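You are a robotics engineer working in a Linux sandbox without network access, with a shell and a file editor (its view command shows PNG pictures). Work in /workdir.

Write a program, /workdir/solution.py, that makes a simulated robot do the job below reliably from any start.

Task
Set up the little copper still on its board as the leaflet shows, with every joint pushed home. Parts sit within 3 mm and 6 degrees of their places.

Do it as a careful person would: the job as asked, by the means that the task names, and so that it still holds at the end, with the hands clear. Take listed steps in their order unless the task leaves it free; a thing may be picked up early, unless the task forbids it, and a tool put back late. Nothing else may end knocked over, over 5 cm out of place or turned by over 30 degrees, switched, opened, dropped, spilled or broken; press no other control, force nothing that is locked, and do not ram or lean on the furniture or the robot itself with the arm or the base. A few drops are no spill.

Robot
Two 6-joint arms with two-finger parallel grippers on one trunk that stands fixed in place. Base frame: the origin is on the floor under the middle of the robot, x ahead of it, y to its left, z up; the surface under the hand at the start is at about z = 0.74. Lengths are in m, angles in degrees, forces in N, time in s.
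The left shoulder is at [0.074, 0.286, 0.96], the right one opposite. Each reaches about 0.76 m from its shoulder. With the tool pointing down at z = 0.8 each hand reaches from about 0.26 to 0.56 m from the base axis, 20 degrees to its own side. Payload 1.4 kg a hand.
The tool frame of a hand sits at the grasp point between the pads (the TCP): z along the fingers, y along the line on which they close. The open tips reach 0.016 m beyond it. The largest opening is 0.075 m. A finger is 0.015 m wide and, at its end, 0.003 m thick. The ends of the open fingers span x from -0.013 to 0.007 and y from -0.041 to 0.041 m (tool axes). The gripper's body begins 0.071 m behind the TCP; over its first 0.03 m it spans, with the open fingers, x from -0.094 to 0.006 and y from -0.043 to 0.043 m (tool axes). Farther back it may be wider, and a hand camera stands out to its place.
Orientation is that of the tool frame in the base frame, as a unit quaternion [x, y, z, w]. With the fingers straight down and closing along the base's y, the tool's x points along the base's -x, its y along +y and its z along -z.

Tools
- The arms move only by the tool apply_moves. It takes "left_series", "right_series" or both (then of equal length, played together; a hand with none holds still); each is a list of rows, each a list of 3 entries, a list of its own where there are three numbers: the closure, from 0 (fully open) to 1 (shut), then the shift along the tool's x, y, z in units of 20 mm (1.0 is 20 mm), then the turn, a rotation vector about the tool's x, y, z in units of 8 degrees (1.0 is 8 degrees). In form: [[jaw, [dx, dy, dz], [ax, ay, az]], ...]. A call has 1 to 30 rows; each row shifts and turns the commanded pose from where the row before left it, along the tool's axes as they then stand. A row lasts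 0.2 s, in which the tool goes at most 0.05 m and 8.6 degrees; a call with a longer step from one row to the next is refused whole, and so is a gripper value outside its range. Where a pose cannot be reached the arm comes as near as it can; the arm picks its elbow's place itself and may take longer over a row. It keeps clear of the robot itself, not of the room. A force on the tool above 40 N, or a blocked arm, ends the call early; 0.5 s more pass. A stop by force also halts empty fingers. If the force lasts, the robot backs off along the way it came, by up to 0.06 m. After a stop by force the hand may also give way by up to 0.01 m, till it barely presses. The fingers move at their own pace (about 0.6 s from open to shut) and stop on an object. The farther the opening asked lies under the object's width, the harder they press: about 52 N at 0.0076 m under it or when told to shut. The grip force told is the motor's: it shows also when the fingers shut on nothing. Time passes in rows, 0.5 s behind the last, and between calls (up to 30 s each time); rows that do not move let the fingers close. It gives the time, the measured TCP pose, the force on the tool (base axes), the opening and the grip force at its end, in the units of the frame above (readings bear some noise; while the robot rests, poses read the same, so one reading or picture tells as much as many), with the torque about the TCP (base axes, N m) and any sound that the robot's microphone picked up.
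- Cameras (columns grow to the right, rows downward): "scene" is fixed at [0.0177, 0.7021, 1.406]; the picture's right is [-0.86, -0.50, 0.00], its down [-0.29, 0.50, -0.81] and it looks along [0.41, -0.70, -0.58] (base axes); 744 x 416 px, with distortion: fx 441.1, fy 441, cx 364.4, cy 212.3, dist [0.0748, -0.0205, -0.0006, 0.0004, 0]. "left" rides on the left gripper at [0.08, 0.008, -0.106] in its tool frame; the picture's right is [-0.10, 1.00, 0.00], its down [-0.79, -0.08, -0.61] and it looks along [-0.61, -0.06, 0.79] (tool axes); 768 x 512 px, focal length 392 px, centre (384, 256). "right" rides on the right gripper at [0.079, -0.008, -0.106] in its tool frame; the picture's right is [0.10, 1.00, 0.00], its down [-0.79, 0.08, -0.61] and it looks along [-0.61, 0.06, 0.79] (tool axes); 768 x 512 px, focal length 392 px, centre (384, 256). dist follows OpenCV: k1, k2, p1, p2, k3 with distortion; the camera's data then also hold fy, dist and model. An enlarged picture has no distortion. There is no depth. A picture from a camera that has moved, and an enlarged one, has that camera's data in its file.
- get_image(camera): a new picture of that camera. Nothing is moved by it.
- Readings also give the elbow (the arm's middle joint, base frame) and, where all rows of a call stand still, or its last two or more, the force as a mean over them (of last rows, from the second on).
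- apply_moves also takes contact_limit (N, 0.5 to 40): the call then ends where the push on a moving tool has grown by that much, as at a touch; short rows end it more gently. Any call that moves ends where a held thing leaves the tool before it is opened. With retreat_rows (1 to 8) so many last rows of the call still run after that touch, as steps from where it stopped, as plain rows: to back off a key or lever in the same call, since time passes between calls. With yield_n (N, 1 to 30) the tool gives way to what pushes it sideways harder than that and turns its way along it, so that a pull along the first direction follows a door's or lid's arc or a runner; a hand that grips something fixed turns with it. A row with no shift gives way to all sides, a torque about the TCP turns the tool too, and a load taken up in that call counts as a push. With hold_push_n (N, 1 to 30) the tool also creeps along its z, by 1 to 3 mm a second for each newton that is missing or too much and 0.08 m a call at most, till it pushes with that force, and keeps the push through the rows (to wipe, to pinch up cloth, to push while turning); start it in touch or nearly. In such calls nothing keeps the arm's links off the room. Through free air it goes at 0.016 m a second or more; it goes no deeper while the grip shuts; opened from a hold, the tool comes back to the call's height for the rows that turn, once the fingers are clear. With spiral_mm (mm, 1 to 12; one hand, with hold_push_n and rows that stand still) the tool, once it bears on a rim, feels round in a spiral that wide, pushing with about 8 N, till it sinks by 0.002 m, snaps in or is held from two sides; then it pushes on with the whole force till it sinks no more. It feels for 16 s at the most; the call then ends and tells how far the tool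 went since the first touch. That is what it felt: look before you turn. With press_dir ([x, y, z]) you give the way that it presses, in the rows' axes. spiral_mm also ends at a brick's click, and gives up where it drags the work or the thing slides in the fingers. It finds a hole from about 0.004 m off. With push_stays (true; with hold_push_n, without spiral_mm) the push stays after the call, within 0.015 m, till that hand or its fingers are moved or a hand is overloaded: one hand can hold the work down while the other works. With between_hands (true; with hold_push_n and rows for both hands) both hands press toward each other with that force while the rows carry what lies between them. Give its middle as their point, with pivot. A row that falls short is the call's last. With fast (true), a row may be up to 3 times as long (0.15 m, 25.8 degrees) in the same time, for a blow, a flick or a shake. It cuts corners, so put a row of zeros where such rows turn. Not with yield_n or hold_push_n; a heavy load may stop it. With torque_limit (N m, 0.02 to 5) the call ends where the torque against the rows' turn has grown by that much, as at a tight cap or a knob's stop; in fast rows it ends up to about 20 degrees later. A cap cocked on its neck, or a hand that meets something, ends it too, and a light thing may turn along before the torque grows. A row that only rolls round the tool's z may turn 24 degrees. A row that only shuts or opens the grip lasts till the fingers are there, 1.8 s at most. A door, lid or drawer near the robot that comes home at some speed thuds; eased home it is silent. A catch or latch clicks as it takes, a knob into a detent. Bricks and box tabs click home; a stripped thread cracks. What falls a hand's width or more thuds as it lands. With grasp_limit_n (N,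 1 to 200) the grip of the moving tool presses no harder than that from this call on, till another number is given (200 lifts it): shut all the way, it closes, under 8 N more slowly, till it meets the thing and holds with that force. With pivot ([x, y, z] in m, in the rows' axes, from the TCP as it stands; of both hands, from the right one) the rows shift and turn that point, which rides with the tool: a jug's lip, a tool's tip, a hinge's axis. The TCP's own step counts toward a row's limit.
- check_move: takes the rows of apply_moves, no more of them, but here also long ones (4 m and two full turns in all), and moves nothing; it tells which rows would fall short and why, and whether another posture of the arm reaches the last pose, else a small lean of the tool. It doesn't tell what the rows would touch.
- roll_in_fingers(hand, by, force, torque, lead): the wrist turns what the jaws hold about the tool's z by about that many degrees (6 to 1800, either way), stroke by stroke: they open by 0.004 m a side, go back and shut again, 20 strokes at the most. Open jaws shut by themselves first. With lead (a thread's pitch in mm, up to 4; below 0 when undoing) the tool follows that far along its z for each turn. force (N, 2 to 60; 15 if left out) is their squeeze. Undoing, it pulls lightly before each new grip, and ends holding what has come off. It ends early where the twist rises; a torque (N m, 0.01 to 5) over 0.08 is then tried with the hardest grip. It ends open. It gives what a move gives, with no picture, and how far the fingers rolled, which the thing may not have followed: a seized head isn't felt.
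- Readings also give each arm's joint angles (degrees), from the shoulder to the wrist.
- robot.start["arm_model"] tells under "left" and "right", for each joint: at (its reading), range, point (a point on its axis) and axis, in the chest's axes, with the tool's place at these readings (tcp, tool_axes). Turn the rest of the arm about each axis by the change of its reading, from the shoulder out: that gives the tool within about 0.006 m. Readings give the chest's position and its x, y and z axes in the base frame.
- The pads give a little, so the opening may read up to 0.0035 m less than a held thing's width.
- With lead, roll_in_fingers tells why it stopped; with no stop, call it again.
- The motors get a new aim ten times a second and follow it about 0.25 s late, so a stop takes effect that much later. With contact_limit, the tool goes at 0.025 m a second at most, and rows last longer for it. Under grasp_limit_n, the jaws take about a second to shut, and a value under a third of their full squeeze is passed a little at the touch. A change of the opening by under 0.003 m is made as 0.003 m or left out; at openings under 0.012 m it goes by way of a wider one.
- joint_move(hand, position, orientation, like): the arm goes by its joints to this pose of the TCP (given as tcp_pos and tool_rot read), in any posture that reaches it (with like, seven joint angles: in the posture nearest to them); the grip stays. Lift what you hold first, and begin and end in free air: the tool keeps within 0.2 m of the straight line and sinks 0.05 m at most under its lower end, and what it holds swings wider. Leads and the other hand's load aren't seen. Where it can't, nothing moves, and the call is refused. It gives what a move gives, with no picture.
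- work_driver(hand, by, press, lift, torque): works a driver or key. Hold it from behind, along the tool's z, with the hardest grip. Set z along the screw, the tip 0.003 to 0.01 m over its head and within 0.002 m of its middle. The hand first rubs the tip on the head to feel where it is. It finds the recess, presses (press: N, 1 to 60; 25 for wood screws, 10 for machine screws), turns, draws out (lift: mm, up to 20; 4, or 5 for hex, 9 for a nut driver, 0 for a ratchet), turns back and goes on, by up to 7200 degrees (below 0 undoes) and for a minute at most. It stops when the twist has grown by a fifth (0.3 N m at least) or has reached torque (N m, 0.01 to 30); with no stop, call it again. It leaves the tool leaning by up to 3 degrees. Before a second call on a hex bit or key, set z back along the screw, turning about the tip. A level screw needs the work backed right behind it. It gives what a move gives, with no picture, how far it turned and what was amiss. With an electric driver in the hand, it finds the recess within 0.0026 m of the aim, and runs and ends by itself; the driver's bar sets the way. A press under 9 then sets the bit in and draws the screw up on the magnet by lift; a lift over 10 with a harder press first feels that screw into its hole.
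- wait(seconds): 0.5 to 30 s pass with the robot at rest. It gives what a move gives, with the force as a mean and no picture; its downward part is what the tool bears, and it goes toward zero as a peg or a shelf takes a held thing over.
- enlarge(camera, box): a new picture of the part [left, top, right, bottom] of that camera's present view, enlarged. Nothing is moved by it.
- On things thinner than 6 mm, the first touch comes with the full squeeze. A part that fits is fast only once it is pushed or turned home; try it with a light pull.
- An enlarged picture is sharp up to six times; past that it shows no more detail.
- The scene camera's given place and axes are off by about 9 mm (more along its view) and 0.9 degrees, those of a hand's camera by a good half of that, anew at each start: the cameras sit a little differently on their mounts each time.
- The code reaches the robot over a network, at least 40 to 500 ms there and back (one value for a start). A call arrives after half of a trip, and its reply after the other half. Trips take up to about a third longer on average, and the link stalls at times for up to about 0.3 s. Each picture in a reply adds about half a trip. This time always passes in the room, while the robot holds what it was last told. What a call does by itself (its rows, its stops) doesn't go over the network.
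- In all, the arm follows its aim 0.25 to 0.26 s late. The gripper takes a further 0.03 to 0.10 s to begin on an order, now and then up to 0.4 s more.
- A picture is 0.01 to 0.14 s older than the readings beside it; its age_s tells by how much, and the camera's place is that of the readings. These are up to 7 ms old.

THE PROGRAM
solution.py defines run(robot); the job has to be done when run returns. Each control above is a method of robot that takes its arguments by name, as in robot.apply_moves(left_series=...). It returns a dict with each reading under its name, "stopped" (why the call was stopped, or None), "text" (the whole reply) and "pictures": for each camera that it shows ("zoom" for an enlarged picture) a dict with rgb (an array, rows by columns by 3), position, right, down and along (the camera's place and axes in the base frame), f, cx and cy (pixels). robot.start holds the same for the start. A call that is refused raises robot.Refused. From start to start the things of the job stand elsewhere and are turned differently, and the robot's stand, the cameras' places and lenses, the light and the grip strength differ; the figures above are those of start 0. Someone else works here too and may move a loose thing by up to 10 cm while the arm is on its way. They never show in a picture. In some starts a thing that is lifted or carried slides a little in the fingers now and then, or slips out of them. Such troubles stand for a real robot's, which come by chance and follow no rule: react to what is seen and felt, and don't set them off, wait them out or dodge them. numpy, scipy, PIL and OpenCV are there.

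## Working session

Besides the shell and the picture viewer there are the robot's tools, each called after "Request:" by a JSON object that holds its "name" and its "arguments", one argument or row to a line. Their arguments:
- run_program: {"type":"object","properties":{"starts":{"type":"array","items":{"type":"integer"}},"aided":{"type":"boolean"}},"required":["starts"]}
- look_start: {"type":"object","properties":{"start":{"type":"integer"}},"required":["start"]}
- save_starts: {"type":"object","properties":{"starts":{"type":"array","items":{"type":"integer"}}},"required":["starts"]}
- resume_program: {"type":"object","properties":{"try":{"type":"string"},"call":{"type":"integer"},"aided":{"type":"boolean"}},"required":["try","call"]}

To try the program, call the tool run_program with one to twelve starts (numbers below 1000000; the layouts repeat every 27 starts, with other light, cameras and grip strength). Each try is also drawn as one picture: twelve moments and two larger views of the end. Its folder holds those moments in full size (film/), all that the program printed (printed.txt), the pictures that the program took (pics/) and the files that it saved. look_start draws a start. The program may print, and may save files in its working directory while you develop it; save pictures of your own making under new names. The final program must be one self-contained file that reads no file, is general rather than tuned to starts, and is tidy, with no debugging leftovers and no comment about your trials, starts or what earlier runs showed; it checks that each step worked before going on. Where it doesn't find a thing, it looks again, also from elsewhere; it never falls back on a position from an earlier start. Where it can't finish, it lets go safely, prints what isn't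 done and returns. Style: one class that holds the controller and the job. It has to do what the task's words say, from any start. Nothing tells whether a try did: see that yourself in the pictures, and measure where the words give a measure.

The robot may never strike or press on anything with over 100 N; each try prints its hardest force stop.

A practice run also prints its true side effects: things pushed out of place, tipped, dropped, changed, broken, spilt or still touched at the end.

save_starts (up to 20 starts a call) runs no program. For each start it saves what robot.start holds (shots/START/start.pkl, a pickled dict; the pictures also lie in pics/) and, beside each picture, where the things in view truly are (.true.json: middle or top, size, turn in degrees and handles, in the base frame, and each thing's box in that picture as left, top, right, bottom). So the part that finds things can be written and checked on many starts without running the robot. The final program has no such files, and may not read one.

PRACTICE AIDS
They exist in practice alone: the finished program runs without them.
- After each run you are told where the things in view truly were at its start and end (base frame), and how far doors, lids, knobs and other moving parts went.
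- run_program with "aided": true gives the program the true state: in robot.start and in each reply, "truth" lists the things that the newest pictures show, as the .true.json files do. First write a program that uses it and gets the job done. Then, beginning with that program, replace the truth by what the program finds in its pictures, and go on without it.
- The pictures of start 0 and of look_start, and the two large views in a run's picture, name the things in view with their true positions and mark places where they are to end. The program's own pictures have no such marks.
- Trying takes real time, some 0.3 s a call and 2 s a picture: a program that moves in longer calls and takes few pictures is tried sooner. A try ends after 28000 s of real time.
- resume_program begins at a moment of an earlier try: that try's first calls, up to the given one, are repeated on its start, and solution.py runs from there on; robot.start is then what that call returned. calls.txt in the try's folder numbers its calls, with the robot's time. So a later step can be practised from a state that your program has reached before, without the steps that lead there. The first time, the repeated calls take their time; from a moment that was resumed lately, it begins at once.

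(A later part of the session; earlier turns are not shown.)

Request:
{"name": "run_program", "arguments": {
  "starts": [0,15,7],
  "aided": true
}}

```text
start 0: the program ran to its end; ended at 679 s after 540 calls; force stops 0; side effects: none; picture: runs/012_start0/film.png
truly, at the start (base frame, m): still board middle [0.425, -0.042, 0.754], turned -87.0 degrees; spirit burner middle [0.577, 0.074, 0.758], turned -38.0 degrees; iron furnace middle [0.294, 0.209, 0.766], turned -163.0 degrees; copper boiler middle [0.435, 0.174, 0.778], turned -177.0 degrees; herb sieve middle [0.497, 0.418, 0.756], turned -96.0 degrees; copper dome middle [0.308, 0.345, 0.77], turned 59.0 degrees; tasting cup middle [0.428, -0.507, 0.761], turned 16.0 degrees; tub stand middle [0.352, -0.28, 0.772], turned 95.0 degrees; cooling tub middle [0.531, -0.263, 0.778], turned 37.0 degrees; copper worm middle [0.682, -0.386, 0.781], turned -95.0 degrees; swan neck middle [0.428, -0.369, 0.782], turned 178.0 degrees; thermometer middle [0.274, -0.452, 0.752], turned 17.0 degrees; pipe holder middle [0.429, -0.369, 0.759], turned 178.0 degrees; thermometer holder middle [0.33, -0.475, 0.749], turned -90.0 degrees
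truly, at the end (base frame, m): still board middle [0.426, -0.042, 0.754], turned -87.0 degrees; iron furnace middle [0.422, 0.024, 0.784], turned -172.0 degrees; copper boiler middle [0.422, 0.023, 0.838], turned 163.0 degrees; herb sieve middle [0.422, 0.022, 0.877], turned -153.0 degrees; copper dome middle [0.462, 0.17, 0.767], turned 46.0 degrees; tub stand middle [0.429, -0.106, 0.79], turned 93.0 degrees; cooling tub middle [0.428, -0.106, 0.852], turned 59.0 degrees; copper worm middle [0.428, -0.106, 0.867], turned -67.0 degrees; thermometer middle [0.274, -0.452, 0.752], turned 17.0 degrees; thermometer holder middle [0.33, -0.475, 0.749], turned -90.0 degrees; leaflet middle [0.742, -0.023, 0.873], turned -88.0 degrees; pipe holder middle [0.429, -0.369, 0.759], turned 178.0 degrees
^^^^^^^^^^^^^^^^^^^^^^^^^^^^^^^^^^^^^^^^^^^^^^^^
  File "solution.py", line 1226, in travel
    self.follow(arm, order_for(arm, tool)[1])
    ~~~~~~~~~~~^^^^^^^^^^^^^^^^^^^^^^^^^^^^^^
  File "solution.py", line 1234, in follow
    if self.play(arm, paced(np.concatenate([poses, poses[-1:]]), 0.025 if arm.holds else 0.035, 2)):
       ~~~~~~~~~^^^^^^^^^^^^^^^^^^^^^^^^^^^^^^^^^^^^^^^^^^^^^^^^^^^^^^^^^^^^^^^^^^^^^^^^^^^^^^^^^^^
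  File "solution.py", line 1129, in play
    raise Trouble(f"the {arm.holds} slipped out of the {arm.hand} hand")
<run_path>.Trouble: the dome slipped out of the left hand

start 15: the program ran to its end; ended at 900 s after 766 calls; force stops 0; side effects: none; picture: runs/012_start15/film.png
truly, at the start (base frame, m): still board middle [0.475, 0.03, 0.754], turned -90.0 degrees; spirit burner middle [0.501, 0.444, 0.758], turned -22.0 degrees; iron furnace middle [0.396, 0.305, 0.766], turned -14.0 degrees; copper boiler middle [0.556, 0.231, 0.778], turned 180.0 degrees; herb sieve middle [0.37, 0.455, 0.756], turned -171.0 degrees; copper dome middle [0.523, 0.538, 0.77], turned 0.0 degrees; tasting cup middle [0.316, -0.25, 0.761], turned -102.0 degrees; tub stand middle [0.315, 0.15, 0.772], turned -96.0 degrees; cooling tub middle [0.607, -0.075, 0.778], turned 164.0 degrees; copper worm middle [0.478, -0.344, 0.781], turned 39.0 degrees; swan neck middle [0.462, -0.253, 0.782], turned -171.0 degrees; thermometer middle [0.333, -0.052, 0.752], turned -136.0 degrees; pipe holder middle [0.463, -0.253, 0.759], turned -171.0 degrees; thermometer holder middle [0.38, -0.375, 0.749], turned -90.0 degrees
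truly, at the end (base frame, m): still board middle [0.476, 0.03, 0.754], turned -90.0 degrees; iron furnace middle [0.476, 0.096, 0.784], turned -37.0 degrees; copper boiler middle [0.477, 0.097, 0.838], turned 161.0 degrees; copper dome middle [0.477, 0.096, 0.898], turned -62.0 degrees; tub stand middle [0.477, -0.034, 0.79], turned -90.0 degrees; cooling tub middle [0.477, -0.034, 0.852], turned -175.0 degrees; copper worm middle [0.478, -0.034, 0.867], turned 79.0 degrees; swan neck middle [0.477, 0.03, 0.932], turned -90.0 degrees; thermometer middle [0.477, 0.073, 0.968], turned -108.0 degrees; thermometer holder middle [0.38, -0.375, 0.749], turned -90.0 degrees

start 7: the program ran to its end; ended at 395 s after 306 calls; force stops 0; side effects: none; picture: runs/012_start7/film.png
truly, at the start (base frame, m): still board middle [0.344, -0.04, 0.754], turned -95.0 degrees; spirit burner middle [0.532, -0.018, 0.758], turned -44.0 degrees; iron furnace middle [0.499, -0.156, 0.766], turned 71.0 degrees; copper boiler middle [0.364, 0.19, 0.778], turned -6.0 degrees; herb sieve middle [0.217, 0.4, 0.756], turned -89.0 degrees; copper dome middle [0.554, 0.169, 0.77], turned -17.0 degrees; tasting cup middle [0.34, -0.572, 0.761], turned -62.0 degrees; tub stand middle [0.289, -0.254, 0.772], turned 71.0 degrees; cooling tub middle [0.494, -0.285, 0.778], turned 17.0 degrees; copper worm middle [0.444, -0.461, 0.781], turned -127.0 degrees; swan neck middle [0.291, -0.382, 0.782], turned 170.0 degrees; thermometer middle [0.194, -0.479, 0.752], turned 96.0 degrees; pipe holder middle [0.292, -0.382, 0.759], turned 170.0 degrees; thermometer holder middle [0.28, -0.475, 0.749], turned -90.0 degrees
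truly, at the end (base frame, m): still board middle [0.344, -0.04, 0.754], turned -95.0 degrees; spirit burner middle [0.35, 0.025, 0.775], turned -25.0 degrees; iron furnace middle [0.35, 0.024, 0.784], turned 108.0 degrees; copper boiler middle [0.366, 0.186, 0.778], turned -9.0 degrees; herb sieve middle [0.217, 0.4, 0.756], turned -89.0 degrees; copper dome middle [0.554, 0.169, 0.77], turned -17.0 degrees; tasting cup middle [0.333, -0.649, 0.761], turned -62.0 degrees; tub stand middle [0.339, -0.105, 0.79], turned 85.0 degrees; cooling tub middle [0.339, -0.104, 0.852], turned 45.0 degrees; copper worm middle [0.444, -0.461, 0.781], turned -127.0 degrees; swan neck middle [0.291, -0.382, 0.782], turned 170.0 degrees; thermometer middle [0.194, -0.479, 0.752], turned 96.0 degrees; thermometer holder middle [0.28, -0.475, 0.749], turned -90.0 degrees; pipe holder middle [0.292, -0.382, 0.759], turned 170.0 degrees; leaflet middle [0.709, -0.156, 0.873], turned -91.0 degrees
^^^^^^^^^^^^^^^^^^^^^^^^^^^^^^^^^^^^^^^^^^^^^^
  File "solution.py", line 1226, in travel
    self.follow(arm, order_for(arm, tool)[1])
    ~~~~~~~~~~~^^^^^^^^^^^^^^^^^^^^^^^^^^^^^^
  File "solution.py", line 1234, in follow
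    if self.play(arm, paced(np.concatenate([poses, poses[-1:]]), 0.025 if arm.holds else 0.035, 2)):
       ~~~~~~~~~^^^^^^^^^^^^^^^^^^^^^^^^^^^^^^^^^^^^^^^^^^^^^^^^^^^^^^^^^^^^^^^^^^^^^^^^^^^^^^^^^^^
  File "solution.py", line 1129, in play
    raise Trouble(f"the {arm.holds} slipped out of the {arm.hand} hand")
<run_path>.Trouble: the boiler slipped out of the left hand
```

```bash
cd /workdir && grep -E "=====|plan|gripped|touch|seen|released|PUSH|unload|call|line up|end;" runs/012_start15/log.txt | cut -c1-250
```

```text
[50 84s] other {'name': 'leaflet', 'centre': [0.783, 0.149, 0.873], 'size': [0.42, 0.193, 0.265], 'yaw': -91.0, 'tilt': 0, 'foot_top_z': [0.74, 1.005], 'call': 40}
[50 84s] other {'name': 'white cachaca bottle', 'centre': [0.845, -0.47, 0.877], 'size': [0.072, 0.072, 0.275], 'yaw': -90.0, 'tilt': 0, 'foot_top_z': [0.74, 1.015], 'call': 46}
[50 84s] other {'name': 'aged cachaca bottle', 'centre': [0.83, -0.56, 0.877], 'size': [0.072, 0.072, 0.275], 'yaw': -75.0, 'tilt': 0, 'foot_top_z': [0.74, 1.015], 'call': 46}
[50 84s] ===== cup (resume at call 50)
[50 84s] plan cup right seat cost 0.03 grasp [ 0.  0. 36.] w 40 tilt 20 q [ 10.   8. 147.   4.  91.   2.] -> [32. 47. 79. 33. 90.  2.] goal [ 0.48 -0.04  0.76]
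[62 107s] gripped cup width 38.2 of 40.5 [0.1  0.06 0.42 3.42 1.32 0.03]
[73 124s] line up cup h 35 miss [-1.17 -0.23  1.72] [ 0.18 -0.1  -0.04]
[84 134s] line up cup h 10 miss [0.05 0.1  3.04] [ 0.07 -0.35  0.26]
[91 138s] line up cup h 10 miss [0.83 0.21 1.75] [-0.06  0.1  -0.19]
[95 145s]    call apply_moves {'contact_limit': 5} stopped: stopped in row 7 (right hand): the force on the tool changed by as much as was asked; the commanded pose now l | 
[95 145s] touch True off [ 0.    0.38 -0.14] [-0.02  0.01 -0.18] [2.6 1.8 2. ]
[99 145s] seen off [ 0.49  0.57 -0.04] [ 0.14 -0.67 -0.19]
[105 149s] released off [ 0.17  0.67 -1.38] [ 0.03 -0.24  0.01] TRUE(105) cup rel [65. -0.] z [18. 60.] tilt 0 yaw -79.0 est [64.34  0.08] lean 0.3
[105 149s] ===== burner (resume at call 105)
[105 149s] plan burner left seat cost 0.95 grasp [ 0.  0. 14.] w 44 tilt 0 q [-19.  65.  52.  61.  89.  -0.] -> [ 27.  63.  52.  63.  90. -13.] goal [0.48 0.09 0.76]
[118 176s] gripped burner width 42.8 of 44.0 [ 0.14  0.16 -0.56 -0.21 -1.11 -4.84]
[132 199s] line up burner h 35 miss [ 0.8   0.52 -0.56] [-0.05  0.   -0.02]
[143 209s] line up burner h 10 miss [-0.2   0.16  0.29] [-0.    0.01  0.07]
[144 211s]    call apply_moves {'contact_limit': 5} stopped: stopped in row 4 (left hand): the force on the tool changed by as much as was asked; the commanded pose now li | 
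[144 211s] touch True off [-0.49  0.55  7.24] [-0.   -0.01  0.03] [ 1.1 -1.  -1.8]
[148 211s] seen off [-0.53  0.64  7.34] [-0.03 -0.    0.03]
[154 215s] released off [-0.66 -0.03 -0.45] [ 0.09 -0.07 -0.01] TRUE(154) burner rel [-65.  -1.] z [18. 53.] tilt 0 yaw -83.0 est [-64.94  -0.68] lean 0.2
[154 215s] ===== stand (resume at call 154)
[154 215s] plan stand right seat cost 0.37 grasp [ 0.  0. 58.] w 58 tilt 20 q [ 59.  53.  66.  41.  81. -24.] -> [ 30.  50.  67.  51.  72. -59.] goal [ 0.47 -0.04  0.76]
[164 235s] gripped stand width 57.5 of 58.0 [ 0.32  0.12 -0.75  1.58  2.85 -3.11]
[176 255s] line up stand h 65 miss [ 0.2  -0.21  0.65] [-0.06  0.12 -0.06]
[187 267s] line up stand h 14 miss [-1.16 -0.69 -1.8 ] [-0.01  0.34 -0.28]
[191 273s]    call apply_moves {'contact_limit': 5} stopped: stopped in row 6 (right hand): the force on the tool changed by as much as was asked; the commanded pose now l | 
[191 273s] touch True off [-0.04 -0.09  6.54] [ 0.01  0.06 -0.14] [ 1.5  1.3 -0.9]
[195 273s] seen off [ 0.28 -0.55  6.36] [ 0.05 -0.02 -0.03]
[201 277s] released off [-0.32 -0.14 -0.45] [ 0.14 -0.06 -0.02] TRUE(201) stand rel [65. -0.] z [18. 82.] tilt 0 yaw -90.0 est [65.22 -0.35] lean 0.1
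[201 277s] ===== furnace (resume at call 201)
[201 277s] plan furnace left seat cost 0.01 grasp [ 0.  47.5 47. ] w 7 tilt 10 q [-10.  26. 116.  26.  89.  -3.] -> [20. 48. 73. 48. 89.  0.] goal [0.48 0.09 0.76]
[214 300s] gripped furnace width 7.3 of 7.0 [ 0.55 -0.21 -0.42 -0.96 -1.17 -0.56]
[227 323s] line up furnace h 58 miss [-0.17 -0.5   0.76] [-0.44 -0.11 -0.23]
[236 332s] line up furnace h 10 miss [0.13 0.35 0.78] [-0.08 -0.01 -0.06]
[240 339s]    call apply_moves {'contact_limit': 5} stopped: stopped in row 7 (left hand): the force on the tool changed by as much as was asked; the commanded pose now li | 
[240 339s] touch True off [ 0.37  0.9  -0.5 ] [ 0.03 -0.33 -0.18] [ 1.9 -0.5  0.9]
[244 339s] seen off [ 0.11  0.77 -0.44] [-0.14 -0.1  -0.27]
[250 344s] released off [ 0.05  0.46 -0.44] [-0.1  -0.03 -0.09] TRUE(250) furnace rel [-65.   0.] z [18. 70.] tilt 0 yaw -37.0 est [-65.5    0.03] lean 0.1
[250 344s] ===== tub (resume at call 250)
[250 344s] plan tub right seat cost 0.22 grasp [ 0.  36.5 72.5] w 5 tilt 40 q [19. 50. 74. 14. 93.  4.] -> [ 27.  24. 101.  13.  88.  -2.] goal [ 0.48 -0.04  0.81]
[264 367s] gripped tub width 5.5 of 5.0 [ 0.39  0.21 -0.15  0.45 -0.88  3.1 ]
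[277 384s] line up tub h 32 miss [-2.17  1.25  2.07] [ 0.45  1.92 -0.23]
[284 389s] line up tub h 32 miss [ 0.21 -0.57  0.06] [-0.04 -0.39  0.69]
[295 399s] line up tub h 12 miss [-2.54  0.34 -1.46] [0.14 0.47 1.37]
[302 404s] line up tub h 12 miss [-0.07 -0.68 -0.77] [-0.02  0.23  0.3 ]
[306 411s]    call apply_moves {'contact_limit': 5} stopped: stopped in row 7 (right hand): the force on the tool changed by as much as was asked; the commanded pose now l | 
[306 411s] touch True off [-0.5  -0.16 -0.45] [0.27 0.02 0.2 ] [-1.1  0.4  1.3]
[310 411s] seen off [-0.38 -0.27 -0.46] [ 0.11 -0.1   0.2 ]
[316 415s] released off [ 0.5  -0.58 -0.39] [ 0.08  0.02 -0.09] TRUE(316) tub rel [66. -0.] z [ 74. 151.] tilt 0 yaw -175.0 est [65.67  0.41] lean 0.2
[316 415s] ===== boiler (resume at call 316)
[316 415s] plan boiler left seat cost 0.17 grasp [ 0.  0. 70.] w 56 tilt 10 q [ 8. 59. 50. 59. 89. -2.] -> [26. 45. 62. 61. 89. -4.] goal [0.48 0.1  0.8 ]
[329 438s] gripped boiler width 54.8 of 56.0 [ 1.46 -0.42  2.52 -0.46 -7.99 -7.52]
[340 453s] line up boiler h 32 miss [-0.06  0.09  0.05] [-0.3  -0.16  0.41]
[351 464s] line up boiler h 12 miss [ 1.16 -1.11  1.64] [-0.17 -0.31  0.27]
[357 467s] line up boiler h 12 miss [-0.24 -0.2  -0.14] [-0.04  0.14  0.2 ]
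[361 474s]    call apply_moves {'contact_limit': 5} stopped: stopped in row 4 (left hand): the force on the tool changed by as much as was asked; the commanded pose now li | 
[361 474s] touch True off [-0.83 -0.21  7.44] [ 0.06 -0.01  0.16] [-0.6  0.7 -4. ]
[365 474s] seen off [-1.3  -0.42  7.69] [-0.19  0.04  0.16]
[371 478s] released off [-0.12 -0.96 -1.7 ] [-0.13  0.03  0.46] TRUE(371) boiler rel [-64.   0.] z [ 60. 136.] tilt 0 yaw 161.0 est [-64.78  -0.18] lean 0.3
[371 478s] ===== worm (resume at call 371)
[371 478s] plan worm right seat cost 0.17 grasp [ 0.  0. 75.] w 21 tilt 30 q [ -6.  24. 115.  10.  92.   4.] -> [32. 31. 83. 35. 91.  2.] goal [ 0.48 -0.04  0.83]
[384 500s] gripped worm width 20.3 of 21.0 [-0.07  0.22 -0.6   0.23  2.98 -2.11]
[395 520s] line up worm h 88 miss [1.08 0.19 0.39] [ 0.27 -0.8   0.02]
[406 532s] line up worm h 15 miss [-0.38 -0.1  -0.2 ] [-0.09  0.13 -0.02]
[407 536s]    call apply_moves {'contact_limit': 5} stopped: stopped in row 9 (right hand): the force on the tool changed by as much as was asked; the commanded pose now l | 
[407 536s] touch True off [-0.66 -0.51  0.13] [-0.    0.07  0.13] [-0.8 -0.1  0.9]
[411 536s] seen off [-1.02 -0.73  0.2 ] [-0.1   0.06  0.14]
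[413 538s] PUSH 0 cmd-read [ 0.1 -0.2 -2. ] [0. 0. 0.] moved [-0.1  0.2 -0.5] [0. 0. 0.] F [1.87 1.34 5.76] M [-0.06  0.13 -0.01] TRUE(413) worm rel [66. -0.] z [ 86. 168.] tilt 0 yaw 80.0 est [66.1  -0.68] lean 0.2
[415 540s] PUSH 1 cmd-read [ 0.3 -0.5 -3.9] [-0.14  0.11 -0.05] moved [-0.3  0.5 -1.1] [ 0.14 -0.11  0.05] F [1.27 0.49 8.98] M [-0.08  0.16  0.01] TRUE(415) worm rel [66. -0.] z [ 86. 168.] tilt 0 yaw 80.0 est [65.69 -0.84] lean 0.0
[417 541s] PUSH 2 cmd-read [ 0.3 -0.6 -6. ] [-0.17  0.21 -0.04] moved [-0.3  0.6 -1.5] [ 0.17 -0.21  0.04] F [ 0.24 -0.13 10.69] M [-0.1   0.16  0.  ] TRUE(417) worm rel [66. -0.] z [ 86. 168.] tilt 0 yaw 80.0 est [65.59 -0.77] lean 0.1
[419 543s] PUSH 3 cmd-read [ 0.4 -0.9 -7.9] [-0.23  0.43 -0.02] moved [-0.4  0.9 -2.1] [ 0.23 -0.43  0.02] F [-1.28 -0.84 13.79] M [-0.05  0.13  0.01] TRUE(419) worm rel [66.  1.] z [ 86. 168.] tilt 0 yaw 80.0 est [65.27 -0.72] lean 0.3
[421 544s] PUSH 4 cmd-read [-0.5 -0.2 -9.8] [-0.26  0.54 -0.01] moved [ 0.5  0.2 -2.7] [ 0.26 -0.54  0.01] F [-2.67 -1.71 15.83] M [-0.05  0.13  0.02] TRUE(421) worm rel [66.  1.] z [ 86. 168.] tilt 0 yaw 80.0 est [65.98  0.25] lean 0.4
[423 546s] PUSH 5 cmd-read [ -0.9  -1.2 -11.7] [-0.48  0.85  0.07] moved [ 0.9  1.2 -3.3] [ 0.48 -0.85 -0.07] F [-3.82 -2.6  18.02] M [-0.14  0.15  0.03] TRUE(423) worm rel [65.  1.] z [ 86. 168.] tilt 0 yaw 80.0 est [64.86  0.84] lean 0.8
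[425 547s] PUSH 6 cmd-read [ -1.6  -0.6 -13.6] [-0.66  1.06  0.03] moved [ 1.6  0.6 -3.9] [ 0.66 -1.06 -0.03] F [-5.24 -2.46 20.71] M [-0.11  0.16  0.03] TRUE(425) worm rel [65.  2.] z [ 86. 168.] tilt 0 yaw 80.0 est [65.37  1.67] lean 1.1
[427 549s] PUSH 7 cmd-read [ -2.   -0.9 -15.6] [-0.71  1.28  0.05] moved [ 2.   0.9 -4.4] [ 0.71 -1.28 -0.05] F [-6.54 -3.39 23.93] M [-0.09  0.15 -0.03] TRUE(427) worm rel [65.  2.] z [ 86. 168.] tilt 0 yaw 80.0 est [65.05  2.22] lean 1.3
[429 550s] PUSH 8 cmd-read [ -2.1  -1.1 -16.7] [-0.75  1.41  0.03] moved [ 2.1  1.1 -5.8] [ 0.75 -1.41 -0.03] F [-7.05 -4.24 25.02] M [-0.11  0.17  0.  ] TRUE(429) worm rel [64.  2.] z [ 86. 168.] tilt 0 yaw 79.0 est [64.88  2.41] lean 1.4
[431 552s] PUSH 9 cmd-read [ -1.8  -1.5 -16.7] [-0.83  1.39 -0.11] moved [ 1.8  1.5 -8.3] [ 0.83 -1.39  0.11] F [-7.18 -4.52 25.46] M [-0.09  0.12  0.03] TRUE(431) worm rel [64.  3.] z [ 86. 168.] tilt 0 yaw 79.0 est [64.45  2.09] lean 1.5
[433 553s] PUSH 10 cmd-read [ -1.9  -1.7 -17.6] [-0.86  1.5  -0.1 ] moved [ 1.9  1.7 -9.9] [ 0.86 -1.5   0.1 ] F [-7.91 -4.99 27.72] M [-0.09  0.16  0.02] TRUE(433) worm rel [64.  3.] z [ 86. 168.] tilt 0 yaw 79.0 est [64.26  2.25] lean 1.6
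[435 554s] PUSH 11 cmd-read [ -2.1  -0.8 -18.7] [-0.86  1.5  -0.1 ] moved [  2.1   0.8 -11.3] [ 0.86 -1.5   0.1 ] F [-8.67 -5.48 30.24] M [-0.05  0.18  0.05] TRUE(435) worm rel [64.  2.] z [ 86. 168.] tilt 1 yaw 79.0 est [65.21  2.47] lean 1.6
[436 556s] unload [-5.29 -2.8  12.58] [ 4.2  1.5 -2.9]
[437 557s] unload [-1.54 -0.58  2.82] [ 3.7  2.2 -1.1]
[438 558s] unload [-1.09 -0.42  0.4 ] [ 3.3  2.1 -0.8]
[442 558s] seen off [0.27 0.27 0.27] [-0.19  0.68  0.14]
[448 562s] released off [0.27 0.18 0.45] [ 0.03 -0.06  0.14] TRUE(448) worm rel [64.  1.] z [ 86. 168.] tilt 0 yaw 79.0 est [65.16  0.79] lean 0.0
[448 562s] ===== sieve (resume at call 448)
[448 562s] plan sieve left seat cost 0.02 grasp [ 0.  0. 25.] w 14 tilt 10 q [-27.  31. 114.  24.  90.   2.] -> [26. 45. 60. 63. 89. -3.] goal [0.48 0.09 0.86]
[460 584s] gripped sieve width 13.0 of 14.0 [-0.29  0.89 -0.51  2.38  2.55 -1.72]
[473 604s] line up sieve h 40 miss [0.61 0.05 0.02] [-0.77 -0.43  0.16]
[483 613s] line up sieve h 20 miss [-1.24 -0.45  0.48] [-0.18 -0.05 -0.01]
[487 619s]    call apply_moves {'contact_limit': 5} stopped: stopped in row 3 (left hand): the force on the tool changed by as much as was asked; the commanded pose now li | 
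[487 619s] touch True off [-0.27  0.4  16.31] [-0.04  0.11  0.  ] [ 0.1  0.4 -0.9]
[491 619s] seen off [-0.69  0.37 16.56] [-0.8   0.34 -0.01]
[497 623s] released off [0.46 0.06 0.55] [-0.04  0.02 -0.08] TRUE(497) sieve rel [-65.   0.] z [121. 153.] tilt 0 yaw 131.0 est [-64.55  -0.07] lean 0.2
[497 623s] ===== dome (resume at call 497)
[497 623s] plan dome left seat cost 0.48 grasp [ 0.  0. 55.] w 21 tilt 20 q [-28.  53.  67.  39.  91.   2.] -> [26. 32. 72. 54. 88. -3.] goal [0.48 0.09 0.87]
[513 649s] gripped dome width 20.0 of 21.0 [-0.49 -0.98  0.99 -0.21  0.61 -4.12]
[525 667s] line up dome h 48 miss [1.22 0.11 0.05] [-0.36 -0.55  0.09]
[535 677s] line up dome h 12 miss [0.99 0.63 1.08] [0.12 0.02 0.04]
[539 683s]    call apply_moves {'contact_limit': 5} stopped: stopped in row 7 (left hand): the force on the tool changed by as much as was asked; the commanded pose now li | 
[539 683s] touch True off [-0.24  0.45 -0.23] [-0.02 -0.03  0.11] [-3.9  1.5 -1.2]
[543 683s] seen off [-0.16  0.39 -0.3 ] [ 0.08 -0.18  0.11]
[545 686s] PUSH 0 cmd-read [-0.3 -0.4 -2.1] [-0.11  0.03 -0.02] moved [ 0.3  0.4 -0.4] [ 0.11 -0.03  0.02] F [-1.61  0.67  2.85] M [0.05 0.09 0.  ] TRUE(545) dome rel [-64.  -1.] z [128. 189.] tilt 0 yaw -61.0 est [-65.54  -0.16] lean 0.3
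[547 687s] PUSH 1 cmd-read [-0.2 -0.8 -4. ] [ 0.08  0.21 -0.12] moved [ 0.2  0.8 -1. ] [-0.08 -0.21  0.12] F [ 2.11 -1.41  8.24] M [0.08 0.26 0.02] TRUE(547) dome rel [-64.  -1.] z [128. 189.] tilt 0 yaw -61.0 est [-65.85  -0.14] lean 0.5
[549 688s] PUSH 2 cmd-read [-0.2 -0.8 -6.1] [0.2  0.32 0.03] moved [ 0.2  0.8 -1.4] [-0.2  -0.32 -0.03] F [ 1.16 -0.71  9.44] M [0.11 0.29 0.02] TRUE(549) dome rel [-64.  -1.] z [128. 189.] tilt 0 yaw -61.0 est [-65.75  -0.1 ] lean 0.6
[551 690s] PUSH 3 cmd-read [-0.2 -0.3 -8.1] [ 0.27  0.53 -0.09] moved [ 0.2  0.3 -1.9] [-0.27 -0.53  0.09] F [-0.78  0.6  12.4 ] M [ 0.04  0.23 -0.01] TRUE(551) dome rel [-64.  -1.] z [128. 189.] tilt 0 yaw -61.0 est [-65.22   0.03] lean 0.8
[553 692s] PUSH 4 cmd-read [ -0.2  -0.1 -10. ] [ 0.44  0.72 -0.08] moved [ 0.2  0.1 -2.5] [-0.44 -0.72  0.08] F [-1.95  1.19 14.4 ] M [-0.02  0.17  0.04] TRUE(553) dome rel [-64.  -1.] z [128. 189.] tilt 0 yaw -61.0 est [-64.91   0.13] lean 1.1
[555 693s] PUSH 5 cmd-read [ -0.2   0.  -12. ] [ 0.47  0.85 -0.06] moved [ 0.2  0.  -3. ] [-0.47 -0.85  0.06] F [-3.47  1.62 17.05] M [0.03 0.14 0.02] TRUE(555) dome rel [-64.  -1.] z [128. 189.] tilt 0 yaw -61.0 est [-64.79   0.2 ] lean 1.2
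[557 694s] PUSH 6 cmd-read [ -0.5  -0.1 -13.8] [ 0.47  0.85 -0.06] moved [ 0.5  0.1 -3.7] [-0.47 -0.85  0.06] F [-2.59  1.28 22.21] M [ 0.04  0.23 -0.01] TRUE(557) dome rel [-64.  -1.] z [128. 189.] tilt 0 yaw -61.0 est [-64.89   0.49] lean 1.2
[559 696s] PUSH 7 cmd-read [ -0.2   0.3 -16. ] [ 0.66  1.15 -0.06] moved [ 0.2 -0.3 -4. ] [-0.66 -1.15  0.06] F [-3.4   1.89 24.13] M [0.04 0.3  0.01] TRUE(559) dome rel [-64.  -1.] z [128. 189.] tilt 0 yaw -62.0 est [-64.37   0.36] lean 1.6
[561 697s] PUSH 8 cmd-read [  0.6   0.3 -17.1] [ 0.64  1.04 -0.05] moved [-0.6 -0.3 -5.4] [-0.64 -1.04  0.05] F [-4.2   2.28 25.93] M [ 0.08  0.24 -0.01] TRUE(561) dome rel [-64.  -1.] z [128. 189.] tilt 0 yaw -62.0 est [-64.41  -0.5 ] lean 1.5
[563 699s] PUSH 9 cmd-read [  0.7  -0.7 -17.4] [ 0.64  1.04 -0.05] moved [-0.7  0.7 -7.6] [-0.64 -1.04  0.05] F [-4.21  2.15 26.49] M [0.09 0.31 0.02] TRUE(563) dome rel [-64.  -1.] z [128. 189.] tilt 0 yaw -62.0 est [-65.41  -0.63] lean 1.5
[565 700s] PUSH 10 cmd-read [  1.5   0.1 -17.2] [ 0.64  1.04 -0.05] moved [ -1.5  -0.1 -10.3] [-0.64 -1.04  0.05] F [-4.14  2.5  26.82] M [0.1  0.24 0.03] TRUE(565) dome rel [-64.   0.] z [128. 189.] tilt 0 yaw -62.0 est [-64.64  -1.43] lean 1.5
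[567 702s] PUSH 11 cmd-read [  1.4  -0.3 -19. ] [ 0.64  1.04 -0.05] moved [ -1.4   0.3 -11. ] [-0.64 -1.04  0.05] F [-4.27  2.15 28.13] M [0.09 0.3  0.01] TRUE(567) dome rel [-64.   0.] z [128. 189.] tilt 0 yaw -62.0 est [-65.04  -1.34] lean 1.5
[568 703s] unload [-4.79  1.97 10.84] [-0.1 -1.3 -2.3]
[569 704s] unload [-2.92  1.7   0.21] [-0.2 -2.  -0.7]
[570 705s] unload [ 2.54 -0.5   1.68] [-0.4 -2.4  0.4]
[574 705s] seen off [-0.7  -1.72  0.04] [ 0.32 -0.36 -0.2 ]
[580 709s] released off [-0.15 -0.61 -0.27] [ 0.14 -0.13  0.18] TRUE(580) dome rel [-64.   0.] z [128. 189.] tilt 0 yaw -62.0 est [-63.87  -0.18] lean 0.2
[580 709s] ===== neck (resume at call 580)
[580 709s] plan neck right seat cost 0.80 grasp [ 0.  0. 46.] w 12 tilt 50 q [  5.  22. 142. -35.  87.  -3.] -> [ 28.  39.  68.  43.  47. -52.] goal [0.48 0.03 0.9 ]
[592 732s] gripped neck width 11.0 of 12.0 [ 0.56 -0.09  0.17 -1.67 -5.48  2.6 ]
[605 751s] line up neck h 36 miss [ 1.25 -0.94  0.3 ] [ 0.89 -0.93  0.13]
[612 756s] line up neck h 36 miss [0.6  0.17 0.69] [ 0.01 -0.1   0.06]
[623 766s] line up neck h 16 miss [ 0.36  0.03 -0.1 ] [ 0.04 -0.12 -0.18]
[624 768s]    call apply_moves {'contact_limit': 5} stopped: stopped in row 5 (right hand): the force on the tool changed by as much as was asked; the commanded pose now l | 
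[624 768s] touch True off [-0.21 -0.41 11.4 ] [-0.15  0.23  0.15] [-2.2 -0.6 -1.3]
[628 768s] seen off [-0.29 -0.53 11.26] [-0.17  0.9  -0.09]
[630 771s] PUSH 0 cmd-read [ 0.4 -0.6 -1.1] [0. 0. 0.] moved [-0.4  0.6 -1.4] [0. 0. 0.] F [-0.13 -0.03  0.05] M [0.01 0.03 0.  ] TRUE(630) neck rel [ 1. -0.] z [166. 239.] tilt 2 yaw -88.0 est [0.45 0.16] lean 0.9
[632 772s] PUSH 1 cmd-read [-0.8 -1.3 -0.8] [-0.08  0.14 -0.11] moved [ 0.8  1.3 -4.2] [ 0.08 -0.14  0.11] F [-1.95 -1.27 -0.55] M [0.01 0.01 0.01] TRUE(632) neck rel [0. 1.] z [163. 237.] tilt 1 yaw -88.0 est [-0.22  1.38] lean 0.8
[634 774s] PUSH 2 cmd-read [-0.2 -1.2  0. ] [-0.    0.15  0.07] moved [ 0.2  1.2 -7.5] [ 0.   -0.15 -0.07] F [2.64 0.64 0.24] M [ 0.01  0.04 -0.02] TRUE(634) neck rel [0. 1.] z [159. 233.] tilt 1 yaw -89.0 est [-0.05  0.81] lean 0.8
[636 775s] PUSH 3 cmd-read [-0.2 -1.4 -0.6] [-0.    0.22 -0.08] moved [ 0.2  1.4 -9.4] [ 0.   -0.22  0.08] F [2.02 0.31 0.09] M [0.03 0.05 0.02] TRUE(636) neck rel [0. 1.] z [157. 231.] tilt 1 yaw -89.0 est [-0.21  0.82] lean 0.7
[638 777s] PUSH 4 cmd-read [-0.6 -0.9 -1.1] [ 0.07  0.29 -0.04] moved [  0.6   0.9 -11.4] [-0.07 -0.29  0.04] F [1.12 0.21 2.02] M [-0.16  0.01 -0.02] TRUE(638) neck rel [0. 1.] z [156. 229.] tilt 1 yaw -89.0 est [0.34 1.24] lean 0.6
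[640 778s] PUSH 5 cmd-read [-0.6 -2.  -2.9] [-0.47  0.47 -0.04] moved [  0.6   2.  -12.1] [ 0.47 -0.47  0.04] F [3.23 0.12 5.41] M [-0.2  -0.03 -0.02] TRUE(640) neck rel [0. 1.] z [156. 229.] tilt 1 yaw -89.0 est [-0.84  1.23] lean 0.5
[642 780s] PUSH 6 cmd-read [-0.9 -2.3 -5. ] [-0.69  0.54  0.  ] moved [  0.9   2.3 -12.5] [ 0.69 -0.54 -0.  ] F [ 0.97 -1.18  6.29] M [-0.25 -0.04 -0.02] TRUE(642) neck rel [0. 1.] z [156. 229.] tilt 1 yaw -89.0 est [-1.17  1.54] lean 0.7
[644 781s] PUSH 7 cmd-read [-0.9 -2.9 -7.1] [-1.09  0.72  0.  ] moved [  0.9   2.9 -12.9] [ 1.09 -0.72 -0.  ] F [-0.11 -1.78  7.06] M [-0.23 -0.08 -0.07] TRUE(644) neck rel [-1.  2.] z [156. 229.] tilt 1 yaw -89.0 est [-1.81  1.54] lean 1.0
[646 782s] PUSH 8 cmd-read [-0.9 -3.4 -9.2] [-1.46  0.78 -0.14] moved [  0.9   3.4 -13.3] [ 1.46 -0.78  0.14] F [ 1.02 -2.45  9.3 ] M [-0.27 -0.02 -0.07] TRUE(646) neck rel [-1.  2.] z [156. 229.] tilt 1 yaw -89.0 est [-2.35  1.51] lean 1.3
[648 784s] PUSH 9 cmd-read [ -1.1  -3.5 -11.4] [-1.53  0.71 -0.17] moved [  1.1   3.5 -13.6] [ 1.53 -0.71  0.17] F [-1.71 -3.29 10.21] M [-0.28 -0.02 -0.05] TRUE(648) neck rel [-1.  2.] z [156. 229.] tilt 1 yaw -89.0 est [-2.45  1.69] lean 1.4
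[650 786s] PUSH 10 cmd-read [ -1.3  -4.5 -13.3] [-1.93  0.67 -0.1 ] moved [  1.3   4.5 -14.2] [ 1.93 -0.67  0.1 ] F [-1.14 -4.32 11.84] M [-0.28 -0.02 -0.06] TRUE(650) neck rel [-2.  2.] z [156. 229.] tilt 1 yaw -88.0 est [-3.52  1.85] lean 1.8
[652 787s] PUSH 11 cmd-read [ -2.1  -5.6 -15.5] [-2.77  0.84 -0.27] moved [  2.1   5.6 -14.5] [ 2.77 -0.84  0.27] F [-0.4  -5.14 13.88] M [-0.3   0.03 -0.06] TRUE(652) neck rel [-3.  3.] z [156. 230.] tilt 1 yaw -88.0 est [-4.73  2.59] lean 2.6
[653 788s] unload [ 2.19 -1.53  4.03] [  2.2   6.6 -11.5]
[654 789s] unload [-2.25 -2.65  0.71] [  2.2   7.1 -11. ]
[655 791s] unload [-3.3  -2.66 -0.69] [  2.2   7.4 -10.7]
[659 791s] seen off [0.05 4.35 0.51] [-0.44  0.97  0.52]
[665 795s] released off [-0.28 -0.09  0.22] [-0.04 -0.04 -0.15] TRUE(665) neck rel [0. 1.] z [156. 229.] tilt 0 yaw -90.0 est [0.1  0.21] lean 0.1
[665 795s] ===== thermometer (resume at call 665)
[665 795s] plan thermometer left seat cost 0.17 grasp [ 0.   0.  18.5] w 30 tilt 30 q [ 51.  37. 111.   1.  87.  -4.] -> [28. 25. 75. 48. 89. -1.] goal [0.48 0.07 0.96]
[680 819s] gripped thermometer width 28.5 of 30.0 [ 0.54  0.18 -0.74  3.19 -0.11  3.43]
[694 839s] line up thermometer h 36 miss [1.63 0.27 1.38] [-0.16  0.08  0.05]
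[701 844s] line up thermometer h 36 miss [-1.06 -0.05 -1.56] [ 0.17  0.16 -0.11]
[712 854s] line up thermometer h 17 miss [-1.66  0.35 -0.31] [ 0.09  0.45 -0.21]
[719 858s] line up thermometer h 17 miss [ 0.43 -0.03  1.47] [ 0.   -0.11  0.27]
[723 864s]    call apply_moves {'contact_limit': 5} stopped: stopped in row 4 (left hand): the force on the tool changed by as much as was asked; the commanded pose now li | 
[723 864s] touch True off [ 0.48  0.17 11.61] [-0.06 -0.11  0.2 ] [ 1.4 -1.8  0. ]
[727 864s] seen off [ 0.17  0.2  11.62] [-0.18  0.21  0.21]
[729 866s] PUSH 0 cmd-read [ 0.1  0.8 -1.3] [ 0.11 -0.03  0.03] moved [-0.1 -0.8 -1.2] [-0.11  0.03 -0.03] F [ 1.17 -0.66  0.76] M [ 0.03  0.05 -0.01] TRUE(729) thermometer rel [-44.   1.] z [226. 251.] tilt 1 yaw -109.0 est [-42.44   0.35] lean 0.4
[731 868s] PUSH 1 cmd-read [-0.1  0.1 -1. ] [ 0.02 -0.04 -0.13] moved [ 0.1 -0.1 -4. ] [-0.02  0.04  0.13] F [ 2.24 -1.03  0.5 ] M [-0.03  0.01  0.  ] TRUE(731) thermometer rel [-44.   1.] z [223. 248.] tilt 1 yaw -109.0 est [-43.18   0.56] lean 0.3
[733 869s] PUSH 2 cmd-read [ 0.3  0.2 -1.2] [ 0.02 -0.04 -0.13] moved [-0.3 -0.2 -6.3] [-0.02  0.04  0.13] F [ 2.26 -0.86  0.67] M [ 0.06  0.01 -0.04] TRUE(733) thermometer rel [-44.   1.] z [221. 245.] tilt 1 yaw -109.0 est [-43.12   0.16] lean 0.3
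[735 870s] PUSH 3 cmd-read [ 0.4 -0.1 -0.5] [ 0.02 -0.04 -0.13] moved [-0.4  0.1 -9.5] [-0.02  0.04  0.13] F [ 2.23 -1.    0.69] M [-0.01  0.03  0.  ] TRUE(735) thermometer rel [-44.   0.] z [218. 242.] tilt 1 yaw -109.0 est [-43.46   0.08] lean 0.3
[737 872s] PUSH 4 cmd-read [-0.6 -0.1 -1.3] [ 0.16  0.07 -0.08] moved [  0.6   0.1 -11.2] [-0.16 -0.07  0.08] F [ 3.07 -1.87  2.98] M [0.03 0.04 0.03] TRUE(737) thermometer rel [-44.   1.] z [216. 240.] tilt 1 yaw -109.0 est [-43.43   1.1 ] lean 0.3
[739 873s] PUSH 5 cmd-read [-0.7  0.3 -3.4] [ 0.28  0.53 -0.09] moved [  0.7  -0.3 -11.6] [-0.28 -0.53  0.09] F [ 2.4  -1.56  4.19] M [0.05 0.06 0.  ] TRUE(739) thermometer rel [-44.   2.] z [216. 240.] tilt 0 yaw -109.0 est [-43.01   1.28] lean 0.4
[741 875s] PUSH 6 cmd-read [-1.   0.6 -5.3] [ 0.31  0.64 -0.1 ] moved [  1.   -0.6 -12.2] [-0.31 -0.64  0.1 ] F [ 1.21 -0.29  7.26] M [0.06 0.09 0.  ] TRUE(741) thermometer rel [-44.   2.] z [216. 240.] tilt 0 yaw -109.0 est [-42.71   1.61] lean 0.5
[743 876s] PUSH 7 cmd-read [-1.5  0.4 -7.3] [ 0.37  0.88 -0.08] moved [  1.5  -0.4 -12.7] [-0.37 -0.88  0.08] F [-1.16  0.61  8.08] M [ 0.04  0.09 -0.02] TRUE(743) thermometer rel [-44.   3.] z [216. 240.] tilt 0 yaw -109.0 est [-42.9    2.15] lean 0
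[745 878s] PUSH 8 cmd-read [-1.4  0.6 -9.2] [ 0.57  1.21 -0.05] moved [  1.4  -0.6 -13.3] [-0.57 -1.21  0.05] F [-0.82  0.65 11.31] M [0.06 0.15 0.03] TRUE(745) thermometer rel [-44.   3.] z [216. 240.] tilt 1 yaw -109.0 est [-42.66   2.11] lean 1.1
[747 879s] PUSH 9 cmd-read [ -1.9   0.3 -11.1] [ 0.76  1.38 -0.14] moved [  1.9  -0.3 -13.9] [-0.76 -1.38  0.14] F [-2.22  0.88 14.22] M [0.05 0.16 0.01] TRUE(747) thermometer rel [-44.   3.] z [216. 240.] tilt 1 yaw -108.0 est [-42.93   2.65] lean 1
[749 881s] PUSH 10 cmd-read [ -3.    1.1 -13.1] [ 0.84  1.74 -0.14] moved [  3.   -1.1 -14.4] [-0.84 -1.74  0.14] F [-2.71  1.7  16.3 ] M [ 0.03  0.2  -0.03] TRUE(749) thermometer rel [-43.   4.] z [216. 240.] tilt 1 yaw -108.0 est [-42.12   3.82] le
[751 882s] PUSH 11 cmd-read [ -5.6   1.9 -15.3] [ 1.24  2.38 -0.07] moved [  5.6  -1.9 -14.7] [-1.24 -2.38  0.07] F [-3.73  2.39 17.16] M [-0.01  0.19  0.  ] TRUE(751) thermometer rel [-43.   7.] z [215. 241.] tilt 3 yaw -108.0 est [-41.2    6.53] le
[752 883s] unload [-2.08  1.51  0.39] [  5.4  -1.7 -12. ]
[753 884s] unload [-3.18  2.03 -1.57] [  5.8  -1.8 -10.2]
[754 886s] unload [-2.08  0.82 -1.35] [ 6.  -1.6 -8.3]
[758 886s] seen off [ 1.47 -0.05  3.13] [1.66 2.18 0.44]
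[764 890s] released off [-0.09 -0.17 -0.03] [-0.1   0.42 -0.12] TRUE(764) thermometer rel [-43.   1.] z [216. 240.] tilt 0 yaw -108.0 est [-42.45   0.08] lean 0.2
[766 900s] end; real 691 s, cpu 73 s
```

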